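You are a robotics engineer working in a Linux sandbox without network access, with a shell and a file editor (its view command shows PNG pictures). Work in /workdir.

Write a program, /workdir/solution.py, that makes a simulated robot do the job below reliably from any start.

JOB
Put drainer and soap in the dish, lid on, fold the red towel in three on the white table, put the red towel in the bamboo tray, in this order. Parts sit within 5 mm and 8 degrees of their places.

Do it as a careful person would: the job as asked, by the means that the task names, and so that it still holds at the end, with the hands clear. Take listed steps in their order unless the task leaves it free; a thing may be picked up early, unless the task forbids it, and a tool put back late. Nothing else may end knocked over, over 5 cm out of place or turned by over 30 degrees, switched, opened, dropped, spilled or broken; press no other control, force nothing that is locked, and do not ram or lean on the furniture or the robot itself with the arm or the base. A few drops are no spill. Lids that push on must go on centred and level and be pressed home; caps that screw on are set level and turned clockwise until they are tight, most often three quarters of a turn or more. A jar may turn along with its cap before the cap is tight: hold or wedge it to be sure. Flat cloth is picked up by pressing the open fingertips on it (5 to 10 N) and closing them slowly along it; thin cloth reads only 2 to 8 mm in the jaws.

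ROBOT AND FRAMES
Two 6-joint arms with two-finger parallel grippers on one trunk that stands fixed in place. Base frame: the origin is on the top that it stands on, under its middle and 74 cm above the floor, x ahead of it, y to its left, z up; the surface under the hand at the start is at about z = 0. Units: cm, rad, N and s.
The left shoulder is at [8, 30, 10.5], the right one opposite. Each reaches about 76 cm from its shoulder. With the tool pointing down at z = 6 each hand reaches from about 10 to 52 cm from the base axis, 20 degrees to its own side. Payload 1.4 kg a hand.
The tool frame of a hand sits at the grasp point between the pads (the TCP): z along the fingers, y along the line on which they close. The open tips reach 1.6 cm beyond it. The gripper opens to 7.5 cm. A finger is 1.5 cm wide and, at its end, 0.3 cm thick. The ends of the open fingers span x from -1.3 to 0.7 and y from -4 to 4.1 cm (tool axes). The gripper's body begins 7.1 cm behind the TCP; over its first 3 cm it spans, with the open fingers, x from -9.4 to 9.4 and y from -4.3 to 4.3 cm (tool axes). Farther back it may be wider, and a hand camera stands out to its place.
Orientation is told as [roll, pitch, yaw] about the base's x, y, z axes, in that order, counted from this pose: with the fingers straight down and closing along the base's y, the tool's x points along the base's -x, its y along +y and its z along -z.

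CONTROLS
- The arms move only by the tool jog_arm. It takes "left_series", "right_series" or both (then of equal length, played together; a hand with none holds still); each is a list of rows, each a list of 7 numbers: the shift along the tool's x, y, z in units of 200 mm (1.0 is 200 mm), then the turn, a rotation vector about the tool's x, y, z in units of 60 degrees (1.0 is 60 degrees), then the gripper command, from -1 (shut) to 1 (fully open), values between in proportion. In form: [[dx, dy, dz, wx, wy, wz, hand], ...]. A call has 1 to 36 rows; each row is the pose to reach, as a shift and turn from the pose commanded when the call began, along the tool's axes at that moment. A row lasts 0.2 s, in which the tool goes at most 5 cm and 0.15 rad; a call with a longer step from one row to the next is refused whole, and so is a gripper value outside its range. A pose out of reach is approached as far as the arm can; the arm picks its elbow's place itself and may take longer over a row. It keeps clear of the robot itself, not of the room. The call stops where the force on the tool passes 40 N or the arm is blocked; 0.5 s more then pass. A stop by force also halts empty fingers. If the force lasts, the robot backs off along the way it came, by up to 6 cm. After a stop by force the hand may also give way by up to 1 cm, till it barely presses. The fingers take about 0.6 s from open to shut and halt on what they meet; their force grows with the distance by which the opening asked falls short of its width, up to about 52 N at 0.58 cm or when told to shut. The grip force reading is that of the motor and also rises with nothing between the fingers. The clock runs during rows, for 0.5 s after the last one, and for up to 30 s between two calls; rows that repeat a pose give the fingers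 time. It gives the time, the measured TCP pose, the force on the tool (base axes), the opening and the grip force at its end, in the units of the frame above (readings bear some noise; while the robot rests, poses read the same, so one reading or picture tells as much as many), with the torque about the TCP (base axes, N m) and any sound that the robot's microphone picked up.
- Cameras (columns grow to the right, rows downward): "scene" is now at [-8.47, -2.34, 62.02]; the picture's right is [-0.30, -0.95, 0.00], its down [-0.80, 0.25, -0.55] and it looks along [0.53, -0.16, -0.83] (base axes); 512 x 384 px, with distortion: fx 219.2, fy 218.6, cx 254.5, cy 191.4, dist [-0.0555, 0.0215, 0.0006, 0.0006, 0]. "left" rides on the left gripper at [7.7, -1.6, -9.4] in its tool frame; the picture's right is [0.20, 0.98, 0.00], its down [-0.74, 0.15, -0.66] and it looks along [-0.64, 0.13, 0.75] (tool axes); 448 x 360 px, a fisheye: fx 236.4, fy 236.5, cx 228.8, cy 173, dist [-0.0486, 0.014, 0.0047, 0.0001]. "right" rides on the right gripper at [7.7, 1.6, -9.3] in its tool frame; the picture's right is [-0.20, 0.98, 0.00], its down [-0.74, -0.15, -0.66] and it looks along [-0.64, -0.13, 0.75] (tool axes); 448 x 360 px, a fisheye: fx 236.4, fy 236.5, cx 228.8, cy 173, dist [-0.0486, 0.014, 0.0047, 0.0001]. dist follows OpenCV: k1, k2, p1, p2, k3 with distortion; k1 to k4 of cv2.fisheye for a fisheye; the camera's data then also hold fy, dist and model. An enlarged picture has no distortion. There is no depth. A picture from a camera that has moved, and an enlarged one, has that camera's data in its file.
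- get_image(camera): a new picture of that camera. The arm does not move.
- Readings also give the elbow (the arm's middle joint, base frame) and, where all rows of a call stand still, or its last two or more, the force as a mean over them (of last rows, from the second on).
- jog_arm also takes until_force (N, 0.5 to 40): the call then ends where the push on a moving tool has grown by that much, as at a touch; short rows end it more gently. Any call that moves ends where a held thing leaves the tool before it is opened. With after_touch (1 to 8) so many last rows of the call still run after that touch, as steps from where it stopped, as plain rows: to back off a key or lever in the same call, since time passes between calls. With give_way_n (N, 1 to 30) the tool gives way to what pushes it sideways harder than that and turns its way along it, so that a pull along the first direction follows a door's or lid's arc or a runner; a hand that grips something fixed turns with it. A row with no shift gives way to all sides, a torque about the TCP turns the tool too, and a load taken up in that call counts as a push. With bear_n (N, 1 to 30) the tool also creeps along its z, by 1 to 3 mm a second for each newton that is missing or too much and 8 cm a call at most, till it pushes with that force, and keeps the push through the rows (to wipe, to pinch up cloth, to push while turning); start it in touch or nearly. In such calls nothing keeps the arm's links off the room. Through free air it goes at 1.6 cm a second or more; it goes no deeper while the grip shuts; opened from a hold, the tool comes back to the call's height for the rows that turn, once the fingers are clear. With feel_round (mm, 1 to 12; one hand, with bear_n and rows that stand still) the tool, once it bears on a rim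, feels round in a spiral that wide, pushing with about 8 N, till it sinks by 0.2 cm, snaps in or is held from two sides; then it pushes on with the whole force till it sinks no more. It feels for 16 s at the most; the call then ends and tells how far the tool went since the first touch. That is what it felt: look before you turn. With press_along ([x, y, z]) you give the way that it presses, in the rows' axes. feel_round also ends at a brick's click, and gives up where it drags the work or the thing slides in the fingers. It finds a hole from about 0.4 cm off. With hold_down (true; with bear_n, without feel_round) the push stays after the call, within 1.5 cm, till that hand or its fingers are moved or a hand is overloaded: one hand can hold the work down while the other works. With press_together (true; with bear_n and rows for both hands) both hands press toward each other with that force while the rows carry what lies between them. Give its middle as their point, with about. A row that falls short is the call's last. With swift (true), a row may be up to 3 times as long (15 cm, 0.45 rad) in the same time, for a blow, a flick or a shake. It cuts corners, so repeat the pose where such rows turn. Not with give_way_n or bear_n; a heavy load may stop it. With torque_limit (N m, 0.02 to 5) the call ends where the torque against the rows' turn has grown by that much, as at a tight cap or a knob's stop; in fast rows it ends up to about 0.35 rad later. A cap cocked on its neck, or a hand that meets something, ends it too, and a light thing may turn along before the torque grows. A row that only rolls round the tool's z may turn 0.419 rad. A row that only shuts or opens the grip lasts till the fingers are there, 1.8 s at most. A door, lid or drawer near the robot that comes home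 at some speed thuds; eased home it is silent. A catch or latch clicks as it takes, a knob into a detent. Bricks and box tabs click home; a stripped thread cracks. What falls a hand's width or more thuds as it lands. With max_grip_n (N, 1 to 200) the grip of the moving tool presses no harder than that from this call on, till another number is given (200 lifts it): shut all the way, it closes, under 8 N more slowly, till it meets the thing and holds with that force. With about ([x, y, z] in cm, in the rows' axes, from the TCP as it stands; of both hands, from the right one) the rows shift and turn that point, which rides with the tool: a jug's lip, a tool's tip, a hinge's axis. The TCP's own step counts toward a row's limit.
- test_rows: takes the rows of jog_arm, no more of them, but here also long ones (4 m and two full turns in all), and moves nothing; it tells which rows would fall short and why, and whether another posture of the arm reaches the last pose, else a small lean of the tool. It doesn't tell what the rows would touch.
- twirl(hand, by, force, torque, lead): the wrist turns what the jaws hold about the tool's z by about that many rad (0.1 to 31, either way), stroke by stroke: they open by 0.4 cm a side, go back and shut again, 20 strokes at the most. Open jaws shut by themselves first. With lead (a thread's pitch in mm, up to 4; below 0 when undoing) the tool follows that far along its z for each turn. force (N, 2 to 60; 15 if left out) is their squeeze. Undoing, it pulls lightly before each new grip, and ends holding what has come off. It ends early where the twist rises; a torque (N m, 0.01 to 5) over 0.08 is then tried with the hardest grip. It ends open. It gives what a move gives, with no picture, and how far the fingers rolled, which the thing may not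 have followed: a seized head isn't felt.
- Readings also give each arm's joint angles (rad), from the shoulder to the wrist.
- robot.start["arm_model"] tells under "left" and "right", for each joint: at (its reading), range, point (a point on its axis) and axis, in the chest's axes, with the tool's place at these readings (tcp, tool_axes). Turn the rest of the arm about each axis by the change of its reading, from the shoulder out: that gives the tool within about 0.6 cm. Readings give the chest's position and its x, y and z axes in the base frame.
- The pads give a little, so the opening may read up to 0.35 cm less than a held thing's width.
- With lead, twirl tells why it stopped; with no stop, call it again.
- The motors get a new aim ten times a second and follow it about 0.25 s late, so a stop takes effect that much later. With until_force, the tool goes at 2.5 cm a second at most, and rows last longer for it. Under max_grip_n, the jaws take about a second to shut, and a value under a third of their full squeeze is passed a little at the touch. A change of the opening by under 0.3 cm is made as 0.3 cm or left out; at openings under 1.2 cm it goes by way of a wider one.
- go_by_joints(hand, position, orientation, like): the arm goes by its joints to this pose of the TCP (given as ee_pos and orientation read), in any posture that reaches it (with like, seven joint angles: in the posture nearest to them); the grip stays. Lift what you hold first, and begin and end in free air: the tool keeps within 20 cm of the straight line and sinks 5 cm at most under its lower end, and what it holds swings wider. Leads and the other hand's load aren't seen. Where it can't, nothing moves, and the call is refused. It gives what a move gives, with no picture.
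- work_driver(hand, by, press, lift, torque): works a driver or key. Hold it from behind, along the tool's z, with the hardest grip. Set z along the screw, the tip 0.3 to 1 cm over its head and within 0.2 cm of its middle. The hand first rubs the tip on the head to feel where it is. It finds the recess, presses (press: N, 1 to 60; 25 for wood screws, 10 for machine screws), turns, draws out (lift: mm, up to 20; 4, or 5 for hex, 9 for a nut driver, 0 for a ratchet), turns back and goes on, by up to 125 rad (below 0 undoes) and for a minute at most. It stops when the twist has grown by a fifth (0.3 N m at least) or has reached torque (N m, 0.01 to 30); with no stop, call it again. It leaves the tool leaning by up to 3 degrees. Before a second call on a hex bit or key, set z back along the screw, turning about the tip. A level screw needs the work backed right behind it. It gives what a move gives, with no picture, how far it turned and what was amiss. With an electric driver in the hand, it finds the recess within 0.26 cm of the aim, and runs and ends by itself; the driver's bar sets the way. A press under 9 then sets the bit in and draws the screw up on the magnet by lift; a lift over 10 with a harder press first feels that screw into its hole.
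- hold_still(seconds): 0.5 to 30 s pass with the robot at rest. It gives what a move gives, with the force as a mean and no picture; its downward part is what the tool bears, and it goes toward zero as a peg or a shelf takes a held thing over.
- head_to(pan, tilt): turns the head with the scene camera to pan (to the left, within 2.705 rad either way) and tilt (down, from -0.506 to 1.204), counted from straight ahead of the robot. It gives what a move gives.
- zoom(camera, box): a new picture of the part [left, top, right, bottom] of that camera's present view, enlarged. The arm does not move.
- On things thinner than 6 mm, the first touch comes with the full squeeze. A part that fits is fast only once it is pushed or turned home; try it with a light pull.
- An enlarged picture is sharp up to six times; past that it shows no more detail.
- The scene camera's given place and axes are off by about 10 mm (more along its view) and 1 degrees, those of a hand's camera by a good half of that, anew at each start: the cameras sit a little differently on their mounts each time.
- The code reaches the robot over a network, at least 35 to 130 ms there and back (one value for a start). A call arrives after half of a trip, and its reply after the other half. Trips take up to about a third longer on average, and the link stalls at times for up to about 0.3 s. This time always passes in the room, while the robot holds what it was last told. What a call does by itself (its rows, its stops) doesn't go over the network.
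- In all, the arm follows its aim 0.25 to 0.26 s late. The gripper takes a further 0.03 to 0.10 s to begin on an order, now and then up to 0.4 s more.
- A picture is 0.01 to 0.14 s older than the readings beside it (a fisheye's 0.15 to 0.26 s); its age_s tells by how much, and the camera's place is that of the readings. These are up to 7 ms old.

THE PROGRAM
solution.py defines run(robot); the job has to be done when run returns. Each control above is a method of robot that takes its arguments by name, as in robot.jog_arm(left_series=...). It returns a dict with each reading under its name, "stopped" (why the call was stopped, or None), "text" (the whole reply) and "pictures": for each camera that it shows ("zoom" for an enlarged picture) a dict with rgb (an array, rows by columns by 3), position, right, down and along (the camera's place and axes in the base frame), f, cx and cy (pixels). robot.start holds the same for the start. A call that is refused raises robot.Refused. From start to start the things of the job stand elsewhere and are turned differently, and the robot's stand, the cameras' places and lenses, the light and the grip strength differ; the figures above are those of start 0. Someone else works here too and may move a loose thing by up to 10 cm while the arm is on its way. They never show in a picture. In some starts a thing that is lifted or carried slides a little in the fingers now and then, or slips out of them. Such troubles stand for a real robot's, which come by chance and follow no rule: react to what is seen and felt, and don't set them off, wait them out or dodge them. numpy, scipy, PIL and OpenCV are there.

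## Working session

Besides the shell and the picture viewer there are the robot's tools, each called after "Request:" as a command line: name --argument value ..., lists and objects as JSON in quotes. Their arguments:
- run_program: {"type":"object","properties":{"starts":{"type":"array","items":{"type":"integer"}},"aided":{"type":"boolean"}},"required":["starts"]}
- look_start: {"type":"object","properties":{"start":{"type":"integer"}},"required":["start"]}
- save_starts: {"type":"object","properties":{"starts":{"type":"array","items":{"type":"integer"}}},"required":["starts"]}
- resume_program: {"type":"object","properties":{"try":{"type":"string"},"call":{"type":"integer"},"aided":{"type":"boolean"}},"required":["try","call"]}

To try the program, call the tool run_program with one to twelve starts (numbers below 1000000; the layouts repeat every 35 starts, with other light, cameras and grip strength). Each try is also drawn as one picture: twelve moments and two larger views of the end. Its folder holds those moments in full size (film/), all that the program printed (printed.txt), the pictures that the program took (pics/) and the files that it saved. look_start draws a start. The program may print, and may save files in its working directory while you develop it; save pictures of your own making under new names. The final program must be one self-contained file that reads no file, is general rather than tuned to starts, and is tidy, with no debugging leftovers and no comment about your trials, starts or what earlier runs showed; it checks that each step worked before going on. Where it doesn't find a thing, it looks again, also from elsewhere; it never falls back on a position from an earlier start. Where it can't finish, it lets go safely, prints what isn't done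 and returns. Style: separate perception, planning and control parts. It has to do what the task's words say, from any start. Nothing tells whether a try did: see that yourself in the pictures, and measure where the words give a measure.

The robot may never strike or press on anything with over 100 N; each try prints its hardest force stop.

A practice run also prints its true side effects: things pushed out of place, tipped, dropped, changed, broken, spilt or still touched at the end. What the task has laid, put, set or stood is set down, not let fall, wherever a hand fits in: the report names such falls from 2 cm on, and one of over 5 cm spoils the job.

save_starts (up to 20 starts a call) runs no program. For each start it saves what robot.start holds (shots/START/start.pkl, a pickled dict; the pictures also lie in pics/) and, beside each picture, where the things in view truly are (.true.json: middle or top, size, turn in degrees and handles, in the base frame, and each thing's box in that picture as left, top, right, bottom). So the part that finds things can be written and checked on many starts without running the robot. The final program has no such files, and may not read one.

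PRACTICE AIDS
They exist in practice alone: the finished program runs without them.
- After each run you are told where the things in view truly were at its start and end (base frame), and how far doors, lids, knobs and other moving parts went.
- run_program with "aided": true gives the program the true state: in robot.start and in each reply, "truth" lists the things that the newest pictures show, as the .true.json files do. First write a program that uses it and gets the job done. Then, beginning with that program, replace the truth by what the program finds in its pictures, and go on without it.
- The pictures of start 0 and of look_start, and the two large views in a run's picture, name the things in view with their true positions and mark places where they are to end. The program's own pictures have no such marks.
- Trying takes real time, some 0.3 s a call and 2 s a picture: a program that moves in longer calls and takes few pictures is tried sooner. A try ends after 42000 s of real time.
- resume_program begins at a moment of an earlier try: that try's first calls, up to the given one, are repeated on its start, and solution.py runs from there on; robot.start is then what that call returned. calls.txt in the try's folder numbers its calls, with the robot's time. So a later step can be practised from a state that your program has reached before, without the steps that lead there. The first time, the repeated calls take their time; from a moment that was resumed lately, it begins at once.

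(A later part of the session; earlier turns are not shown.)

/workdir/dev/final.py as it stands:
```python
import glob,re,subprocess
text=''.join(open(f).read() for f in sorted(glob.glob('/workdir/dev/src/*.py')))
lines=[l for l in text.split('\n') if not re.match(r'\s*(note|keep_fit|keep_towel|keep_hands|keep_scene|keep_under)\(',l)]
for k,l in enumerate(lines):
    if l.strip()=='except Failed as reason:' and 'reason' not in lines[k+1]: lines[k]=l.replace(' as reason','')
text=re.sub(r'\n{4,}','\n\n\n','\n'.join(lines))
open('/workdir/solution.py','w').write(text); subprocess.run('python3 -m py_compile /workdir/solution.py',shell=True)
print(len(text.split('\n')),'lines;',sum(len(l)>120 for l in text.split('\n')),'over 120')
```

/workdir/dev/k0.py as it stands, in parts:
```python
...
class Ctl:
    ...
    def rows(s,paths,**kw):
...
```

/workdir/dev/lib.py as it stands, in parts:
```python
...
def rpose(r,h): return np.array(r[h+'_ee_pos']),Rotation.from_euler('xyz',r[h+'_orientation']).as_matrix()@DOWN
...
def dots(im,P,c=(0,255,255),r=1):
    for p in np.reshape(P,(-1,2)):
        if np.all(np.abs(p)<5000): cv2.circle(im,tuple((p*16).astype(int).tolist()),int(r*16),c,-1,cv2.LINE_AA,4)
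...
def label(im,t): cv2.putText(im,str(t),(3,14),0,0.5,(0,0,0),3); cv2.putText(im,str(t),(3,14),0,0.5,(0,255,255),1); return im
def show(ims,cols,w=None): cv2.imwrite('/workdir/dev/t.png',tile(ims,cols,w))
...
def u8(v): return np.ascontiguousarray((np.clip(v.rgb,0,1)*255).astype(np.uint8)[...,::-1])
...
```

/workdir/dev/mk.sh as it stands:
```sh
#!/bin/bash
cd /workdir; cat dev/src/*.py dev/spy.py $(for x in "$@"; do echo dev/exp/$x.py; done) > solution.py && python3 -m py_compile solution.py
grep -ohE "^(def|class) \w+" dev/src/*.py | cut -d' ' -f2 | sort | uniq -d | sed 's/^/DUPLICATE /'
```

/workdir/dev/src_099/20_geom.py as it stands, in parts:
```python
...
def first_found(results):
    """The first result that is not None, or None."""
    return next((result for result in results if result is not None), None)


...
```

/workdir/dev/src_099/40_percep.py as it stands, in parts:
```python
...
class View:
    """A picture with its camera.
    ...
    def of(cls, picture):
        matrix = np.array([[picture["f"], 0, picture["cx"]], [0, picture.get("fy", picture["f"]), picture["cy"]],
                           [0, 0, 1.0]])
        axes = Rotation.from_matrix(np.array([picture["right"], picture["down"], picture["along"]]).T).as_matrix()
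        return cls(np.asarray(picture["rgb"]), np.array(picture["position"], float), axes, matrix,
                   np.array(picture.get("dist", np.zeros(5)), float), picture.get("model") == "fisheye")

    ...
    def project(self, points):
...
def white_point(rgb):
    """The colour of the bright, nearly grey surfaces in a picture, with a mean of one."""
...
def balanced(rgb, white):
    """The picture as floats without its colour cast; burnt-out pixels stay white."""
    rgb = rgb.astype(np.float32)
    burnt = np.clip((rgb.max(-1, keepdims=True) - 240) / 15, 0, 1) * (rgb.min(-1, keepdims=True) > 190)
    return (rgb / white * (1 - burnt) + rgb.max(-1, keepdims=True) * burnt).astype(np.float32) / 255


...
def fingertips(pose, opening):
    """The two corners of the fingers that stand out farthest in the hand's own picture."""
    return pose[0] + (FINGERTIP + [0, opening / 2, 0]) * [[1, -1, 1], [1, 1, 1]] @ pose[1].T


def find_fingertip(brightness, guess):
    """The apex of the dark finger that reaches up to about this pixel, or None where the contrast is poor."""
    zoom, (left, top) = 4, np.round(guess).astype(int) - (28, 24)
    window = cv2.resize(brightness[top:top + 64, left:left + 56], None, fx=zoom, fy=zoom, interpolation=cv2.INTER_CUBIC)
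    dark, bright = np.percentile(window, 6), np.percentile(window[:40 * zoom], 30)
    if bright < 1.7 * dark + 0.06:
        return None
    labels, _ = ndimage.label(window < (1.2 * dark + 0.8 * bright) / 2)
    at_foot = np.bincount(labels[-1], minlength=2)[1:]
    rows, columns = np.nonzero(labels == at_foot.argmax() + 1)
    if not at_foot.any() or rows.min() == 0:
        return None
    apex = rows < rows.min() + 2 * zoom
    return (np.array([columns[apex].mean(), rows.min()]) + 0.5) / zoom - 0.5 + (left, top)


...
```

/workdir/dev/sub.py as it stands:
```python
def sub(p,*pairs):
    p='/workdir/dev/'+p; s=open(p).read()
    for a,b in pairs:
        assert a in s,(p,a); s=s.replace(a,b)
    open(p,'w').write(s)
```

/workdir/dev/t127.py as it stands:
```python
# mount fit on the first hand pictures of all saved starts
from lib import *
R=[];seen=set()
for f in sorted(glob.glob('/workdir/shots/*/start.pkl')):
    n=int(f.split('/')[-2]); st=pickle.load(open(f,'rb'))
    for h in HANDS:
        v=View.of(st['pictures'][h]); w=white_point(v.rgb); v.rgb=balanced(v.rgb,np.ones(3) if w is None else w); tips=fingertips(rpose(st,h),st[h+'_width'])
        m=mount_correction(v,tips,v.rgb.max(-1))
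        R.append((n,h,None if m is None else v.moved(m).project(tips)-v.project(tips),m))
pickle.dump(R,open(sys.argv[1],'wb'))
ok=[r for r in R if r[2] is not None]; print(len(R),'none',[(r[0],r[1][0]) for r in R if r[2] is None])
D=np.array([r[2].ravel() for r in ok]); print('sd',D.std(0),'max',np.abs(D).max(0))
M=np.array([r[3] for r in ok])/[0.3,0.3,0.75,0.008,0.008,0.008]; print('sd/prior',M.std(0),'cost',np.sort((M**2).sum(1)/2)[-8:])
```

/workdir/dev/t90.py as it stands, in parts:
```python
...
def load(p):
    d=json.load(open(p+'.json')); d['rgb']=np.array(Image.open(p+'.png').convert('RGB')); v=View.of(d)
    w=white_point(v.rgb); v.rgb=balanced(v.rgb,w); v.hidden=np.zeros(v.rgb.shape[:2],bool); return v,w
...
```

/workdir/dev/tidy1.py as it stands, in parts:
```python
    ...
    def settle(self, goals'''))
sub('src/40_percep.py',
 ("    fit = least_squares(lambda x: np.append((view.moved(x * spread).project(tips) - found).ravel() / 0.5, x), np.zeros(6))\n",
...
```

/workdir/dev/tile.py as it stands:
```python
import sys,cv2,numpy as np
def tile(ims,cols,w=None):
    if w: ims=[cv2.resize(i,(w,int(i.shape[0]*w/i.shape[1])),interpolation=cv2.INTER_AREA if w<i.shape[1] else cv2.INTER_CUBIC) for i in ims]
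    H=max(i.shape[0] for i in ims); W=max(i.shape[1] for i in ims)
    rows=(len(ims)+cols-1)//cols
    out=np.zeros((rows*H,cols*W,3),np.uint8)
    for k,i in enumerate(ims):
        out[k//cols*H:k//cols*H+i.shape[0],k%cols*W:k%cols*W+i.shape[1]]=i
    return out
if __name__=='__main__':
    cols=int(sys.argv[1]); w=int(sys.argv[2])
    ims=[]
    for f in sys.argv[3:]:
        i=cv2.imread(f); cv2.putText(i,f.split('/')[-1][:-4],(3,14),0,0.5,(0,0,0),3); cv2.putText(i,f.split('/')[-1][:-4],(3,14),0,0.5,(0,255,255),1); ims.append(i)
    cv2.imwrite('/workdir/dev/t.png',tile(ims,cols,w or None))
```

View /workdir/dev/t.png

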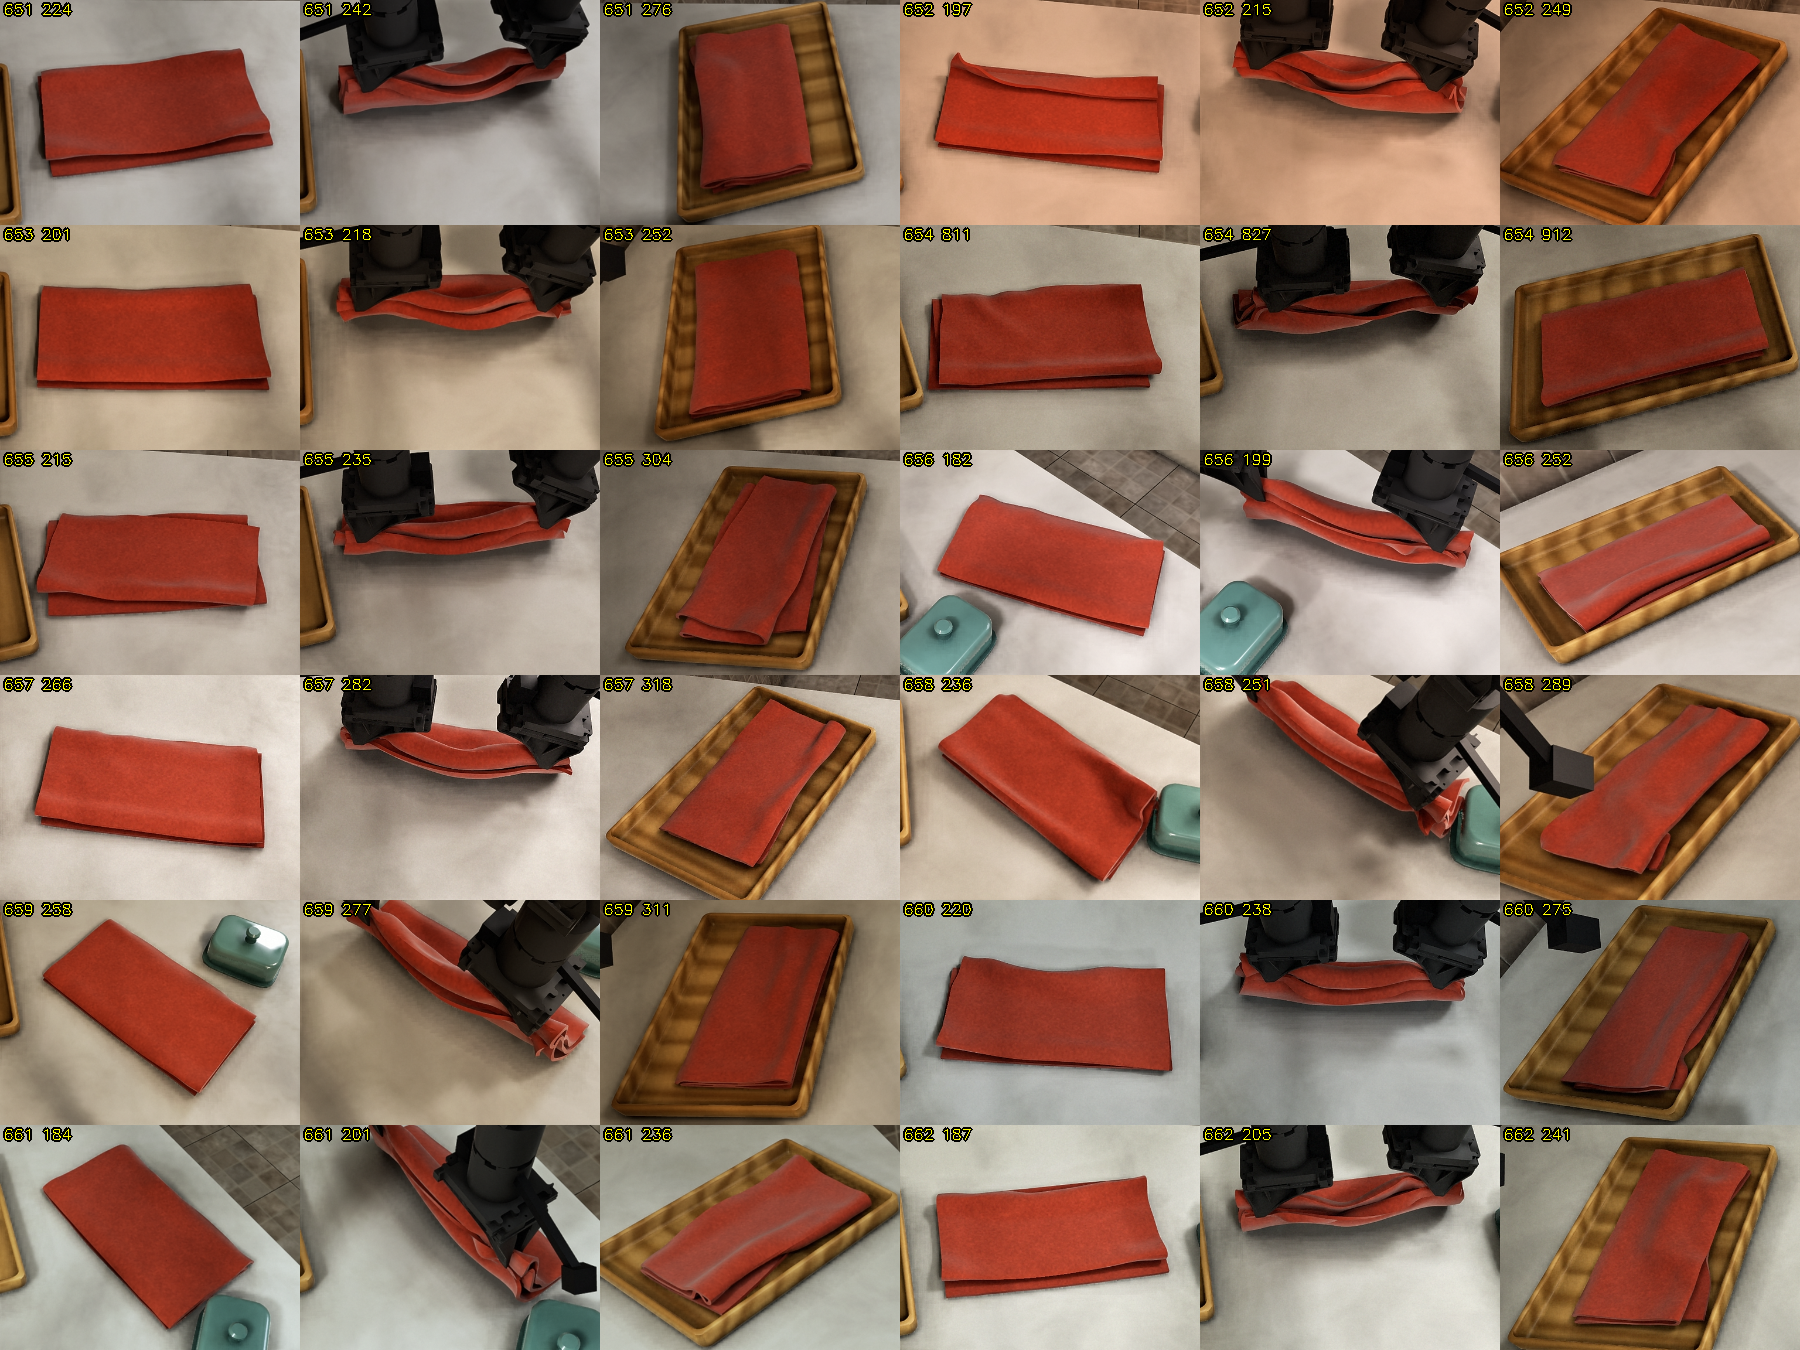

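```bash
cd /workdir/dev && cp -r src src_100 && python3 - <<'E'
from sub import sub
sub('src/40_percep.py',
('''def find_fingertip(brightness, guess):
    """The apex of the dark finger that reaches up to about this pixel, or None where the contrast is poor."""
    zoom, (left, top) = 4, np.round(guess).astype(int) - (28, 24)
''','''def dark_apex(brightness, guess):
    """The apex of a dark shape that reaches up to about this pixel, or None where none stands out."""
    zoom, (left, top) = 4, np.round(guess).astype(int) - (28, 24)
'''),
('''    apex = rows < rows.min() + 2 * zoom
    return (np.array([columns[apex].mean(), rows.min()]) + 0.5) / zoom - 0.5 + (left, top)
''','''    apex = columns[rows < rows.min() + 2 * zoom]
    if apex.min() == 0 or apex.max() == window.shape[1] - 1:
        return None
    return (np.array([apex.mean(), rows.min()]) + 0.5) / zoom - 0.5 + (left, top)


def find_fingertip(brightness, guess):
    """The pixel of the fingertip that is expected near this one, or None."""
    return first_found(dark_apex(brightness, guess + shift) for shift in ((0, 0), (-22, 0), (22, 0), (0, -20)))
'''))
E
grep -n "def first_found" -A4 src/*.py; head -20 lib.py; python3 t127.py m_new.pkl; python3 t126.py 101_start654
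```

```text
src/20_geom.py:126:def first_found(results):
src/20_geom.py-127-    """The first result that is not None, or None."""
src/20_geom.py-128-    return next((result for result in results if result is not None), None)
src/20_geom.py-129-
src/20_geom.py-130-
import glob,pickle,json,sys,os
sys.path.insert(0,'/workdir/dev')
for _f in sorted(glob.glob('/workdir/dev/'+os.environ.get('SRC','src')+'/*.py')): exec(compile(open(_f).read(),_f,'exec'))
from tile import tile
np.set_printoptions(precision=2,suppress=True,linewidth=170)
def note(*a): pass
def shot(n):
    s=pickle.load(open(f'/workdir/shots/{n}/start.pkl','rb')); s['truth']=json.load(open(f'/workdir/shots/{n}/pics/000_scene.true.json'))['things']; return s
def rpose(r,h): return np.array(r[h+'_ee_pos']),Rotation.from_euler('xyz',r[h+'_orientation']).as_matrix()@DOWN
def bgr(v): return np.ascontiguousarray(v.rgb[...,::-1])
def dots(im,P,c=(0,255,255),r=1):
    for p in np.reshape(P,(-1,2)):
        if np.all(np.abs(p)<5000): cv2.circle(im,tuple((p*16).astype(int).tolist()),int(r*16),c,-1,cv2.LINE_AA,4)
def poly(im,P,c=(0,255,255),closed=True): cv2.polylines(im,[(np.clip(P,-3000,3000)*16).astype(np.int32)],closed,c,1,cv2.LINE_AA,4)
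def label(im,t): cv2.putText(im,str(t),(3,14),0,0.5,(0,0,0),3); cv2.putText(im,str(t),(3,14),0,0.5,(0,255,255),1); return im
def show(ims,cols,w=None): cv2.imwrite('/workdir/dev/t.png',tile(ims,cols,w))
def runlog(d):
    st,log=pickle.load(open(f'/workdir/runs/{d}/log.pkl','rb'))
    for e in log:
        for p in e[-1].get('pictures',{}).values():
160 none [(1, 'r'), (10, 'l'), (10, 'r'), (1049, 'r'), (1055, 'l'), (1057, 'r'), (1090, 'l'), (1125, 'l'), (1154, 'r'), (1259, 'r'), (25, 'l'), (3, 'l'), (38, 'l'), (5, 'l')]
sd [6.66 6.17 6.31 6.31] max [18.16 18.71 21.63 20.38]
sd/prior [0.98 1.02 0.95 0.37 0.4  0.75] cost [5.1  5.34 5.45 5.55 5.74 6.27 7.8  7.99]
12 tip [40.08  8.2   5.97] [-0.004, -0.009, -0.4] [164.92 134.31 298.46 157.36] [array([137.13, 130.88]), array([289.96, 156.12])]
   7.540704478869744 [ 2.96 -0.2   2.29  0.01  1.    0.13]
{'name': 'bamboo tray inside', 'top': [44.7, 19.2, 0.6], 'size': [23.0, 35.0], 'yaw': 67.0}
29 tip [22.59 22.8   5.91] [0.016, -0.007, -1.314] [165.3  133.3  298.91 156.52] [array([137.16, 130.88]), array([289.89, 156.12])]
   7.7760261367406915 [ 3.03 -0.35  2.25  0.05  1.02  0.18]
41 tip [45.92 28.57  6.25] [0.023, -0.101, -1.325] [165.86 134.03 299.58 157.26] [array([137.11, 131.12]), array([289.79, 156.12])]
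   8.159177745447863 [ 3.16 -0.24  2.23  0.    1.05  0.32]
```

```bash
cd /workdir/dev && cp t.png t654.png && cat > t128.py <<'E'
from lib import *
A=pickle.load(open('m_old.pkl','rb'));B=pickle.load(open('m_new.pkl','rb')); ims=[]
for a,b in zip(A,B):
    ch=(a[2] is None)!=(b[2] is None) or (a[2] is not None and np.abs(a[2]-b[2]).max()>0.3)
    if ch or b[2] is None:
        print(a[0],a[1],None if a[2] is None else a[2].ravel(),None if b[2] is None else b[2].ravel())
        st=pickle.load(open(f'/workdir/shots/{a[0]}/start.pkl','rb'));h=a[1]
        v=View.of(st['pictures'][h]); w=white_point(v.rgb); v.rgb=balanced(v.rgb,np.ones(3) if w is None else w); tips=fingertips(rpose(st,h),st[h+'_width'])
        im=u8(v); P=v.project(tips); dots(im,P,(0,0,255),2)
        F=[find_fingertip(v.rgb.max(-1),q) for q in P]
        for f in F:
            if f is not None: dots(im,f,(0,255,0),2)
        ims.append(label(np.ascontiguousarray(im[70:240,90:370]),f'{a[0]}{h[0]} {"new" if b[2] is not None else "none"}'))
show(ims,5)
E
python3 t128.py
```

```text
1 right None None
10 left None None
10 right None None
1020 left None [ 1.17 -2.7   5.43 -1.39]
1020 right [ 3.55  5.8  24.29  3.28] [ 3.53  5.91 -2.51  7.68]
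1022 right None [14.25 -0.05 11.87  0.31]
1026 right None [-10.61 -16.78  -1.5  -20.38]
1049 right None None
1055 left None None
1057 right None None
1090 left None None
1125 left None None
1154 right None None
1259 right None None
15 left None [-7.95 -1.37 -2.37 -0.7 ]
18 left [-11.63   3.61   4.78   4.32] [-11.69   3.93  -7.16   4.24]
25 left None None
26 left None [-9.12  3.07 -5.52  2.28]
3 left None None
38 left None None
5 left None None
```

View /workdir/dev/t.png

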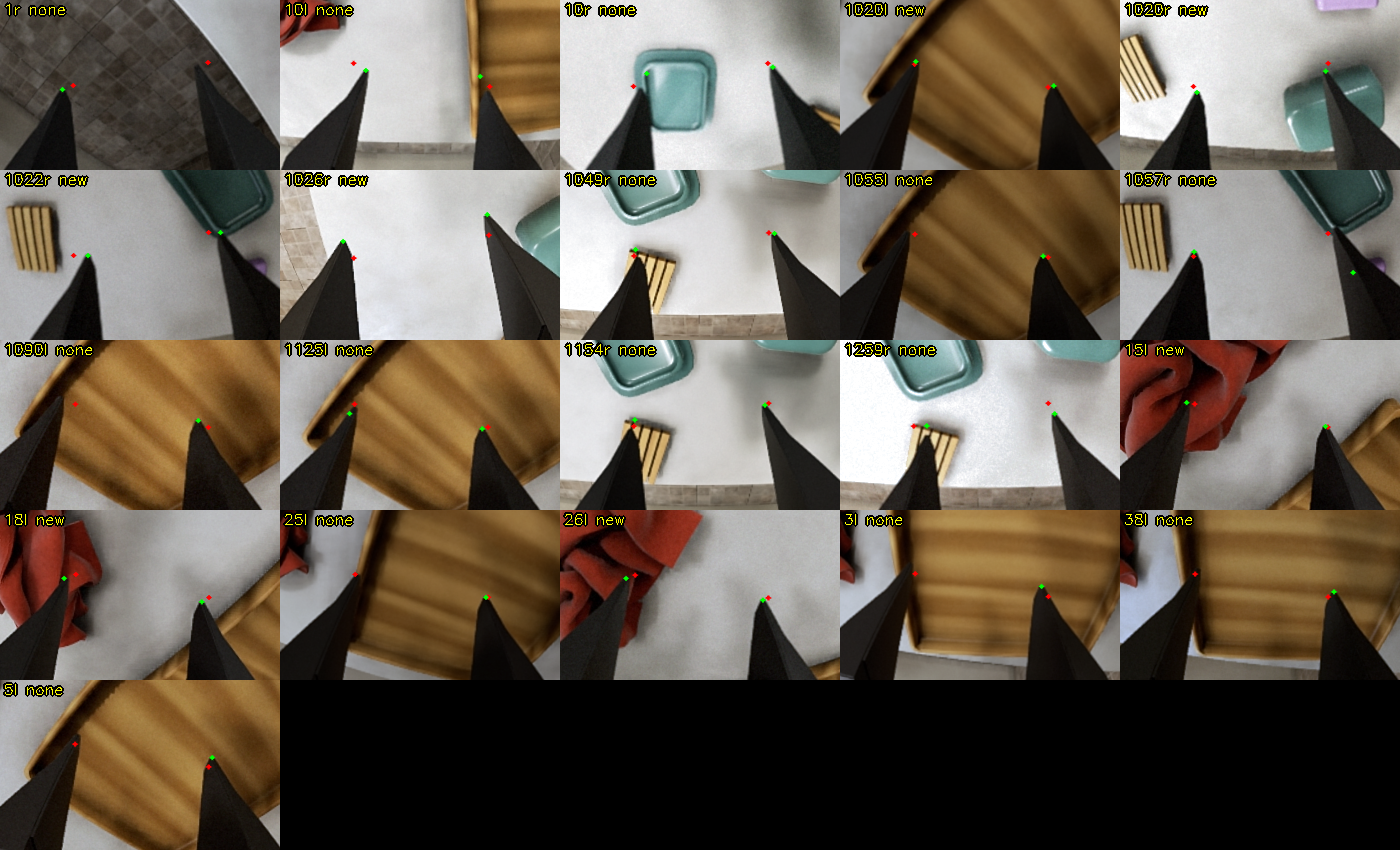

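View /workdir/dev/t654.png

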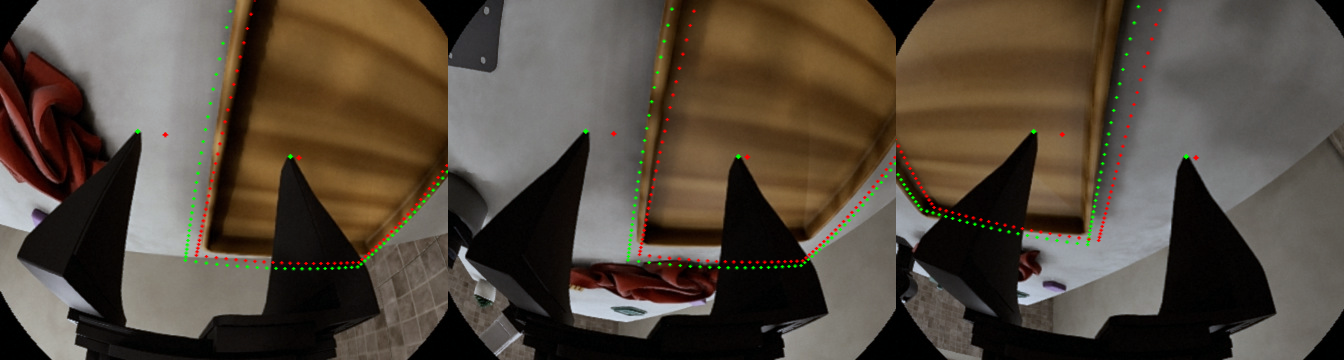

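```bash
cd /workdir/dev && cat exp/e24.py; bash mk.sh e24
```

```text
def keep_fit(*a): pass
_pull = Sliding.pull
def _p(self, hand, offset, poses):
    print(hand, 'offset', np.round(offset, 1), 'tip', np.round(tip_of(self.arms.pose(hand)), 1), 'w', self.arms.width(hand), self.arms.reading[hand + '_wrist_force'])
    keep_hands(self.eyes, [hand], 'shut')
    return _pull(self, hand, offset, poses)
Sliding.pull = _p
@guarded
def run(robot):
    W = Workplace(robot); W.begin(); W.survey((TRAY,), (LID, DISH)); S = Sliding(W)
    S.slide(*slide_to(W.scene, np.array([34.3, 27.3, np.radians(16)])))
    S.put_back()
```

Request:
run_program --starts '[654]' --aided true

```text
start 654: the program ran to its end; ended at 53 s after 45 calls; force stops 0; side effects: none; picture: runs/102_start654/film.png
truly, at the start (base frame, cm): teal soap dish middle [39.0, -50.8, 0.7], turned -43.0 degrees; slatted soap drainer middle [19.6, -24.3, 0.7], turned 81.0 degrees; purple soap bar middle [51.4, -26.9, 1.0], turned 135.0 degrees; teal china lid middle [12.3, -48.5, 3.2], turned 62.0 degrees; red towel middle [34.0, -12.0, 1.9], its own corners [[45.4, -3.4, 0.3], [30.3, -5.8, 0.3], [14.8, -16.6, 3.2], [42.4, -23.3, 0.3]], 32% lying open; white table top [26.1, -8.2, 0.0], turned 77.0 degrees; bamboo tray inside top [44.7, 19.2, 0.6], turned 67.0 degrees; bamboo tray middle [44.7, 19.2, 1.4], turned 67.0 degrees; lint roller middle [9.1, 53.0, 2.6], turned 81.0 degrees
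truly, at the end (base frame, cm): teal soap dish middle [39.0, -50.8, 0.7], turned -43.0 degrees; slatted soap drainer middle [19.6, -24.3, 0.7], turned 81.0 degrees; purple soap bar middle [51.4, -26.9, 1.0], turned 135.0 degrees; teal china lid middle [12.3, -48.5, 3.2], turned 62.0 degrees; red towel middle [34.0, -12.0, 1.9], its own corners [[45.4, -3.4, 0.3], [30.3, -5.8, 0.3], [14.8, -16.6, 3.2], [42.4, -23.3, 0.3]], 32% lying open; white table top [26.1, -8.2, 0.0], turned 77.0 degrees; bamboo tray inside top [44.1, 18.9, 0.6], turned 64.0 degrees
left offset [ 0.2  0.5 -0. ] tip [40.2  8.5  1.5] w 0.78 [-2.4, 0.6, 1.5]
left offset [-0. -0.  0.] tip [22.5 24.2  1.4] w 0.78 [1.1, -1.1, 5.1]
```

```bash
cd /workdir/dev && python3 final.py && python3 unused.py; cp ../solution.py final_103.py; diff final_100.py final_103.py
```

```text
2913 lines; 0 over 120
UNDEFINED follow 370 ROW_SHIFT
UNDEFINED follow 370 ROW_TURN
[]
[(1523, 'def footprint(shape, pose, margin=0.3):'), (1554, 'feet = footprint(shape, (places, rots))'), (1628, 'return Obstacles(scene, without=(shape,)).gap(*footprint(shape, (at_height(position, -20.0) + shifts, rot), 0.'), (2912, 'print("Not done: " + "; ".join(undone) + "." if undone else "The job is done.")')]
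620,621c620,621
< def find_fingertip(brightness, guess):
<     """The apex of the dark finger that reaches up to about this pixel, or None where the contrast is poor."""
---
> def dark_apex(brightness, guess):
>     """The apex of a dark shape that reaches up to about this pixel, or None where none stands out."""
632,633c632,640
<     apex = rows < rows.min() + 2 * zoom
<     return (np.array([columns[apex].mean(), rows.min()]) + 0.5) / zoom - 0.5 + (left, top)
---
>     apex = columns[rows < rows.min() + 2 * zoom]
>     if apex.min() == 0 or apex.max() == window.shape[1] - 1:
>         return None
>     return (np.array([apex.mean(), rows.min()]) + 0.5) / zoom - 0.5 + (left, top)
> 
> 
> def find_fingertip(brightness, guess):
>     """The pixel of the fingertip that is expected near this one, or None."""
>     return first_found(dark_apex(brightness, guess + shift) for shift in ((0, 0), (-22, 0), (22, 0), (0, -20)))
```

Request:
run_program --starts '[663,664,665,666,667,668,669,670,671,672,673,674]'

```text
start 663: the program ran to its end; ended at 307 s after 292 calls; force stops 0; side effects: none; picture: runs/103_start663/film.png
truly, at the start (base frame, cm): teal soap dish middle [55.4, -7.5, 0.7], turned -146.0 degrees; slatted soap drainer middle [49.3, 6.4, 0.7], turned -156.0 degrees; purple soap bar middle [34.1, -0.1, 1.0], turned 1.0 degrees; teal china lid middle [21.4, -14.1, 3.2], turned 85.0 degrees; red towel middle [32.0, 22.3, 2.0], its own corners [[42.1, 32.2, 0.3], [27.3, 27.1, 0.3], [22.2, 22.8, 3.0], [41.5, 12.7, 0.3]], 26% lying open; white table top [27.1, 20.7, 0.0], turned 101.0 degrees; bamboo tray inside top [21.7, 58.9, 0.6], turned 95.0 degrees; succulent middle [11.2, -44.6, 5.3], turned 101.0 degrees; bamboo tray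 middle [21.7, 58.9, 1.4], turned 95.0 degrees
truly, at the end (base frame, cm): teal soap dish middle [55.3, -7.6, 0.7], turned -145.0 degrees; slatted soap drainer middle [55.5, -7.5, 1.3], turned -146.0 degrees; teal china lid middle [47.4, 3.5, 4.0], turned 36.0 degrees; red towel middle [32.0, 22.3, 2.0], its own corners [[42.1, 32.2, 0.3], [27.3, 27.1, 0.3], [22.2, 22.8, 3.0], [41.5, 12.7, 0.3]], 26% lying open; white table top [27.1, 20.7, 0.0], turned 101.0 degrees; bamboo tray inside top [21.7, 58.9, 0.6], turned 95.0 degrees
Not done: the soap dish, and so the towel: the soap is nowhere to be seen.

start 664: the program ran to its end; ended at 274 s after 212 calls; force stops 0; side effects: none; picture: runs/103_start664/film.png
truly, at the start (base frame, cm): teal soap dish middle [35.0, -34.4, 0.7], turned -171.0 degrees; slatted soap drainer middle [48.6, -37.9, 0.7], turned 149.0 degrees; purple soap bar middle [53.7, -4.4, 1.0], turned -70.0 degrees; teal china lid middle [32.9, -19.9, 3.2], turned 169.0 degrees; red towel middle [34.2, 2.3, 2.0], its own corners [[48.4, 7.0, 1.0], [31.9, 9.5, 0.3], [14.0, 2.5, 0.3], [39.5, -10.2, 0.5]], 33% lying open; white table top [27.7, 4.6, 0.0], turned 77.0 degrees; bamboo tray inside top [42.2, 43.5, 0.6], turned 71.0 degrees; bamboo tray middle [42.2, 43.5, 1.4], turned 71.0 degrees
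truly, at the end (base frame, cm): teal soap dish middle [35.1, -34.8, 0.7], turned -171.0 degrees; teal china lid middle [35.3, -34.8, 3.7], turned -171.0 degrees; red towel middle [43.7, 41.5, 1.5], its own corners [[59.7, 45.4, 1.4], [31.3, 52.7, 1.4], [27.9, 37.7, 0.9], [55.9, 30.3, 0.9]], 34% lying open; white table top [27.7, 4.6, 0.0], turned 77.0 degrees; bamboo tray inside top [43.1, 43.4, 0.6], turned 72.0 degrees
The job is done.

start 665: the program ran to its end; ended at 232 s after 351 calls; force stops 0; side effects: none; picture: runs/103_start665/film.png
truly, at the start (base frame, cm): teal soap dish middle [36.2, -34.8, 0.7], turned 57.0 degrees; slatted soap drainer middle [46.4, -19.6, 0.7], turned 160.0 degrees; purple soap bar middle [35.4, -11.2, 1.0], turned -110.0 degrees; teal china lid middle [18.6, -16.9, 3.2], turned -149.0 degrees; red towel middle [43.0, 4.0, 1.8], its own corners [[56.0, 10.4, 0.3], [40.1, 10.7, 0.3], [22.4, 2.6, 0.5], [48.8, -9.4, 0.3]], 33% lying open; white table top [31.8, 7.7, 0.0], turned 76.0 degrees; bamboo tray inside top [47.2, 46.7, 0.6], turned 97.0 degrees; bamboo tray middle [47.2, 46.7, 1.4], turned 97.0 degrees
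truly, at the end (base frame, cm): teal soap dish middle [36.2, -34.8, 0.7], turned 57.0 degrees; slatted soap drainer middle [42.4, -33.2, 1.8], turned -160.0 degrees; purple soap bar middle [35.4, -11.2, 1.0], turned -110.0 degrees; teal china lid middle [18.6, -16.9, 3.2], turned -149.0 degrees; red towel middle [43.0, 4.0, 1.8], its own corners [[56.0, 10.4, 0.3], [40.1, 10.7, 0.3], [22.4, 2.6, 0.5], [48.8, -9.4, 0.3]], 33% lying open; white table top [31.8, 7.7, 0.0], turned 76.0 degrees; bamboo tray inside top [45.9, 43.0, 0.6], turned 102.0 degrees
Not done: the soap dish, and so the towel: the drainer is not in its place.

start 666: the program ran to its end; ended at 294 s after 229 calls; force stops 0; side effects: none; picture: runs/103_start666/film.png
truly, at the start (base frame, cm): teal soap dish middle [29.5, -15.7, 0.7], turned 160.0 degrees; slatted soap drainer middle [28.7, 4.7, 0.7], turned 119.0 degrees; purple soap bar middle [47.3, -7.7, 1.0], turned 30.0 degrees; teal china lid middle [14.7, 13.3, 3.2], turned -87.0 degrees; red towel middle [52.7, 8.2, 2.0], its own corners [[66.3, 2.8, 0.7], [55.3, 14.6, 0.3], [37.9, 21.7, 1.7], [48.6, -3.7, 0.3]], 29% lying open; white table top [45.7, 22.0, 0.0], turned 32.0 degrees; bamboo tray inside top [78.5, 42.1, 0.6], turned 44.0 degrees; bamboo tray middle [78.5, 42.1, 1.4], turned 44.0 degrees
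truly, at the end (base frame, cm): teal soap dish middle [29.6, -15.4, 0.7], turned 160.0 degrees; teal china lid middle [29.6, -15.2, 3.7], turned -20.0 degrees; red towel middle [79.4, 42.9, 1.5], its own corners [[94.5, 38.0, 3.0], [72.9, 57.8, 2.9], [63.8, 46.9, 0.9], [85.2, 27.4, 0.9]], 35% lying open; white table top [45.7, 22.0, 0.0], turned 32.0 degrees; bamboo tray inside top [79.0, 43.7, 0.6], turned 46.0 degrees
The job is done.

start 667: the program ran to its end; ended at 291 s after 221 calls; force stops 0; side effects: none; picture: runs/103_start667/film.png
truly, at the start (base frame, cm): teal soap dish middle [20.4, -21.2, 0.7], turned -87.0 degrees; slatted soap drainer middle [21.9, 5.6, 0.7], turned 129.0 degrees; purple soap bar middle [42.7, -1.4, 1.0], turned -75.0 degrees; teal china lid middle [10.0, -7.6, 3.2], turned -128.0 degrees; red towel middle [35.0, 20.1, 2.0], its own corners [[46.5, 28.5, 2.3], [32.3, 26.8, 0.3], [16.9, 23.0, 4.4], [39.8, 7.5, 0.3]], 29% lying open; white table top [27.0, 24.4, 0.0], turned 56.0 degrees; bamboo tray inside top [55.7, 54.8, 0.6], turned 52.0 degrees; bamboo tray middle [55.7, 54.8, 1.4], turned 52.0 degrees
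truly, at the end (base frame, cm): teal soap dish middle [20.2, -21.2, 0.7], turned -87.0 degrees; teal china lid middle [20.1, -21.4, 3.7], turned -88.0 degrees; red towel middle [54.4, 53.6, 1.5], its own corners [[70.6, 50.3, 1.6], [47.5, 68.9, 1.5], [38.3, 57.1, 0.9], [61.0, 38.8, 0.9]], 34% lying open; white table top [27.0, 24.4, 0.0], turned 56.0 degrees; bamboo tray inside top [55.9, 54.7, 0.6], turned 52.0 degrees
The job is done.

start 668: the program ran to its end; ended at 387 s after 315 calls; force stops 0; side effects: none; picture: runs/103_start668/film.png
truly, at the start (base frame, cm): teal soap dish middle [30.4, -19.6, 0.7], turned 174.0 degrees; slatted soap drainer middle [43.7, -16.0, 0.7], turned 56.0 degrees; purple soap bar middle [50.6, -0.8, 1.0], turned -154.0 degrees; teal china lid middle [48.5, -35.7, 3.2], turned 175.0 degrees; red towel middle [35.9, 7.8, 2.0], its own corners [[48.0, 16.0, 0.9], [32.0, 13.4, 0.3], [16.5, 4.5, 2.7], [43.4, -2.6, 0.3]], 29% lying open; white table top [24.8, 5.7, 0.0], turned 89.0 degrees; bamboo tray inside top [37.3, 33.7, 0.6], turned 97.0 degrees; bamboo tray middle [37.3, 33.7, 1.4], turned 97.0 degrees
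truly, at the end (base frame, cm): teal soap dish middle [30.5, -18.9, 0.7], turned 174.0 degrees; teal china lid middle [30.7, -18.8, 3.7], turned 173.0 degrees; red towel middle [36.0, 32.6, 1.4], its own corners [[50.4, 42.6, 1.0], [20.8, 39.3, 0.9], [22.8, 22.8, 0.9], [51.3, 26.8, 0.9]], 36% lying open; white table top [24.8, 5.7, 0.0], turned 89.0 degrees; bamboo tray inside top [35.9, 34.0, 0.6], turned 94.0 degrees
The job is done.

start 669: the program ran to its end; ended at 299 s after 244 calls; force stops 0; side effects: none; picture: runs/103_start669/film.png
truly, at the start (base frame, cm): teal soap dish middle [34.1, -27.7, 0.7], turned 71.0 degrees; slatted soap drainer middle [32.9, -40.6, 0.7], turned -3.0 degrees; purple soap bar middle [48.1, -9.6, 1.0], turned 65.0 degrees; teal china lid middle [17.7, -12.4, 3.2], turned -131.0 degrees; red towel middle [34.2, 5.8, 2.0], its own corners [[47.5, 10.2, 0.8], [32.1, 12.5, 0.3], [25.8, 12.1, 3.2], [38.1, -6.6, 0.3]], 27% lying open; white table top [26.8, 7.5, 0.0], turned 76.0 degrees; bamboo tray inside top [36.1, 45.9, 0.6], turned 88.0 degrees; bamboo tray middle [36.1, 45.9, 1.4], turned 88.0 degrees
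truly, at the end (base frame, cm): teal soap dish middle [33.7, -27.6, 0.7], turned 71.0 degrees; teal china lid middle [33.8, -27.5, 3.7], turned -109.0 degrees; red towel middle [36.2, 44.4, 1.4], its own corners [[51.9, 51.2, 1.3], [22.3, 54.1, 0.9], [21.2, 37.0, 1.1], [49.9, 35.8, 0.9]], 36% lying open; white table top [26.8, 7.5, 0.0], turned 76.0 degrees; bamboo tray inside top [35.5, 45.5, 0.6], turned 86.0 degrees
The job is done.

start 670: the program ran to its end; ended at 321 s after 257 calls; force stops 0; side effects: none; picture: runs/103_start670/film.png
truly, at the start (base frame, cm): teal soap dish middle [21.1, -16.4, 0.7], turned 158.0 degrees; slatted soap drainer middle [41.8, -44.5, 0.7], turned -177.0 degrees; purple soap bar middle [36.4, -21.0, 1.0], turned -88.0 degrees; teal china lid middle [50.3, -22.2, 3.2], turned 103.0 degrees; red towel middle [35.7, 5.6, 2.0], its own corners [[49.5, 8.9, 0.4], [34.1, 12.3, 0.3], [28.0, 11.3, 3.3], [37.4, -7.2, 0.3]], 26% lying open; white table top [30.7, 6.9, 0.0], turned 77.0 degrees; bamboo tray inside top [40.4, 37.5, 0.6], turned 59.0 degrees; bamboo tray middle [40.4, 37.5, 1.4], turned 59.0 degrees
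truly, at the end (base frame, cm): teal soap dish middle [21.0, -16.4, 0.7], turned 158.0 degrees; teal china lid middle [21.0, -16.6, 3.7], turned 157.0 degrees; red towel middle [41.3, 37.4, 1.6], its own corners [[58.1, 37.3, 1.4], [32.7, 51.2, 0.9], [24.4, 38.1, 0.9], [48.4, 22.0, 1.2]], 38% lying open; white table top [30.7, 6.9, 0.0], turned 77.0 degrees; bamboo tray inside top [41.2, 37.8, 0.6], turned 60.0 degrees; bamboo tray middle [41.2, 37.8, 1.4], turned 60.0 degrees
The job is done.

start 671: the program ran to its end; ended at 311 s after 252 calls; force stops 0; side effects: none; picture: runs/103_start671/film.png
truly, at the start (base frame, cm): teal soap dish middle [23.3, -24.7, 0.7], turned 15.0 degrees; slatted soap drainer middle [37.9, -11.5, 0.7], turned -37.0 degrees; purple soap bar middle [50.6, 2.7, 1.0], turned 177.0 degrees; teal china lid middle [19.2, -0.2, 3.2], turned 144.0 degrees; red towel middle [32.6, 15.6, 1.9], its own corners [[47.0, 16.3, 0.9], [33.4, 22.8, 0.3], [13.4, 22.6, 0.3], [31.3, 3.1, 0.3]], 31% lying open; white table top [25.2, 21.0, 0.0], turned 59.0 degrees; bamboo tray inside top [43.1, 44.3, 0.6], turned 58.0 degrees; bamboo tray middle [43.1, 44.3, 1.4], turned 58.0 degrees
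truly, at the end (base frame, cm): teal soap dish middle [23.4, -24.7, 0.7], turned 15.0 degrees; teal china lid middle [23.6, -24.9, 3.7], turned -165.0 degrees; red towel middle [44.4, 43.7, 1.5], its own corners [[60.5, 41.7, 2.7], [36.3, 57.8, 1.6], [27.2, 43.8, 0.9], [52.7, 29.3, 0.9]], 36% lying open; white table top [25.2, 21.0, 0.0], turned 59.0 degrees; bamboo tray inside top [43.7, 44.2, 0.6], turned 57.0 degrees
The job is done.

start 672: the program ran to its end; ended at 339 s after 277 calls; force stops 0; side effects: none; picture: runs/103_start672/film.png
truly, at the start (base frame, cm): teal soap dish middle [39.5, -22.0, 0.7], turned 25.0 degrees; slatted soap drainer middle [41.2, -43.0, 0.7], turned 160.0 degrees; purple soap bar middle [53.1, -18.9, 1.0], turned 2.0 degrees; teal china lid middle [21.5, -33.6, 3.2], turned -57.0 degrees; red towel middle [34.9, -0.7, 2.0], its own corners [[47.7, 5.5, 1.0], [32.0, 5.6, 0.3], [24.2, 4.8, 2.4], [38.8, -12.7, 0.3]], 26% lying open; white table top [30.5, -0.2, 0.0], turned 87.0 degrees; bamboo tray inside top [38.9, 30.7, 0.6], turned 80.0 degrees; bamboo tray middle [38.9, 30.7, 1.4], turned 80.0 degrees
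truly, at the end (base frame, cm): teal soap dish middle [39.4, -22.0, 0.7], turned 25.0 degrees; teal china lid middle [39.5, -21.8, 3.7], turned 25.0 degrees; red towel middle [41.0, 30.1, 1.6], its own corners [[56.7, 35.1, 1.4], [27.6, 39.9, 1.1], [25.7, 24.5, 0.9], [53.4, 20.2, 1.0]], 34% lying open; white table top [30.5, -0.2, 0.0], turned 87.0 degrees; bamboo tray inside top [39.9, 30.9, 0.6], turned 80.0 degrees; bamboo tray middle [39.9, 30.9, 1.4], turned 80.0 degrees
The job is done.

start 673: the program ran to its end; ended at 354 s after 279 calls; force stops 0; side effects: none; picture: runs/103_start673/film.png
truly, at the start (base frame, cm): teal soap dish middle [40.0, -35.6, 0.7], turned -63.0 degrees; slatted soap drainer middle [49.4, -17.3, 0.7], turned -95.0 degrees; purple soap bar middle [54.0, 3.2, 1.0], turned 107.0 degrees; teal china lid middle [19.5, -17.6, 3.2], turned 128.0 degrees; red towel middle [39.3, -0.1, 1.9], its own corners [[50.4, 9.5, 0.9], [34.7, 5.7, 0.3], [20.3, -6.9, 0.3], [48.5, -10.8, 0.3]], 33% lying open; white table top [29.0, 10.5, 0.0], turned 88.0 degrees; bamboo tray inside top [37.2, 37.8, 0.6], turned 90.0 degrees; bamboo tray middle [37.2, 37.8, 1.4], turned 90.0 degrees
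truly, at the end (base frame, cm): teal soap dish middle [40.6, -35.3, 0.7], turned -63.0 degrees; teal china lid middle [40.7, -35.3, 3.7], turned 117.0 degrees; red towel middle [37.3, 37.6, 1.5], its own corners [[52.5, 44.0, 2.5], [23.4, 45.2, 0.9], [24.6, 27.5, 0.9], [52.5, 30.7, 0.9]], 36% lying open; white table top [29.0, 10.5, 0.0], turned 88.0 degrees; bamboo tray inside top [37.2, 38.3, 0.6], turned 89.0 degrees
The job is done.

start 674: the program ran to its end; ended at 395 s after 338 calls; force stops 0; side effects: none; picture: runs/103_start674/film.png
truly, at the start (base frame, cm): teal soap dish middle [41.8, -15.7, 0.7], turned 109.0 degrees; slatted soap drainer middle [50.6, -37.3, 0.7], turned 159.0 degrees; purple soap bar middle [55.2, -19.0, 1.0], turned 115.0 degrees; teal china lid middle [25.2, -30.7, 3.2], turned -128.0 degrees; red towel middle [34.5, 7.0, 2.0], its own corners [[43.5, 17.7, 0.3], [29.3, 11.6, 0.3], [24.9, 7.8, 3.2], [45.0, -2.6, 0.3]], 28% lying open; white table top [28.2, 8.1, 0.0], turned 92.0 degrees; bamboo tray inside top [34.6, 44.5, 0.6], turned 87.0 degrees; bamboo tray middle [34.6, 44.5, 1.4], turned 87.0 degrees
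truly, at the end (base frame, cm): teal soap dish middle [39.2, -14.5, 0.7], turned 109.0 degrees; teal china lid middle [39.2, -14.4, 3.7], turned -71.0 degrees; red towel middle [35.1, 45.5, 1.8], its own corners [[20.3, 36.1, 0.9], [49.4, 38.3, 1.1], [48.2, 55.8, 0.9], [23.1, 54.5, 0.9]], 36% lying open; white table top [28.2, 8.1, 0.0], turned 92.0 degrees; bamboo tray inside top [34.5, 45.3, 0.6], turned 91.0 degrees
The job is done.
```

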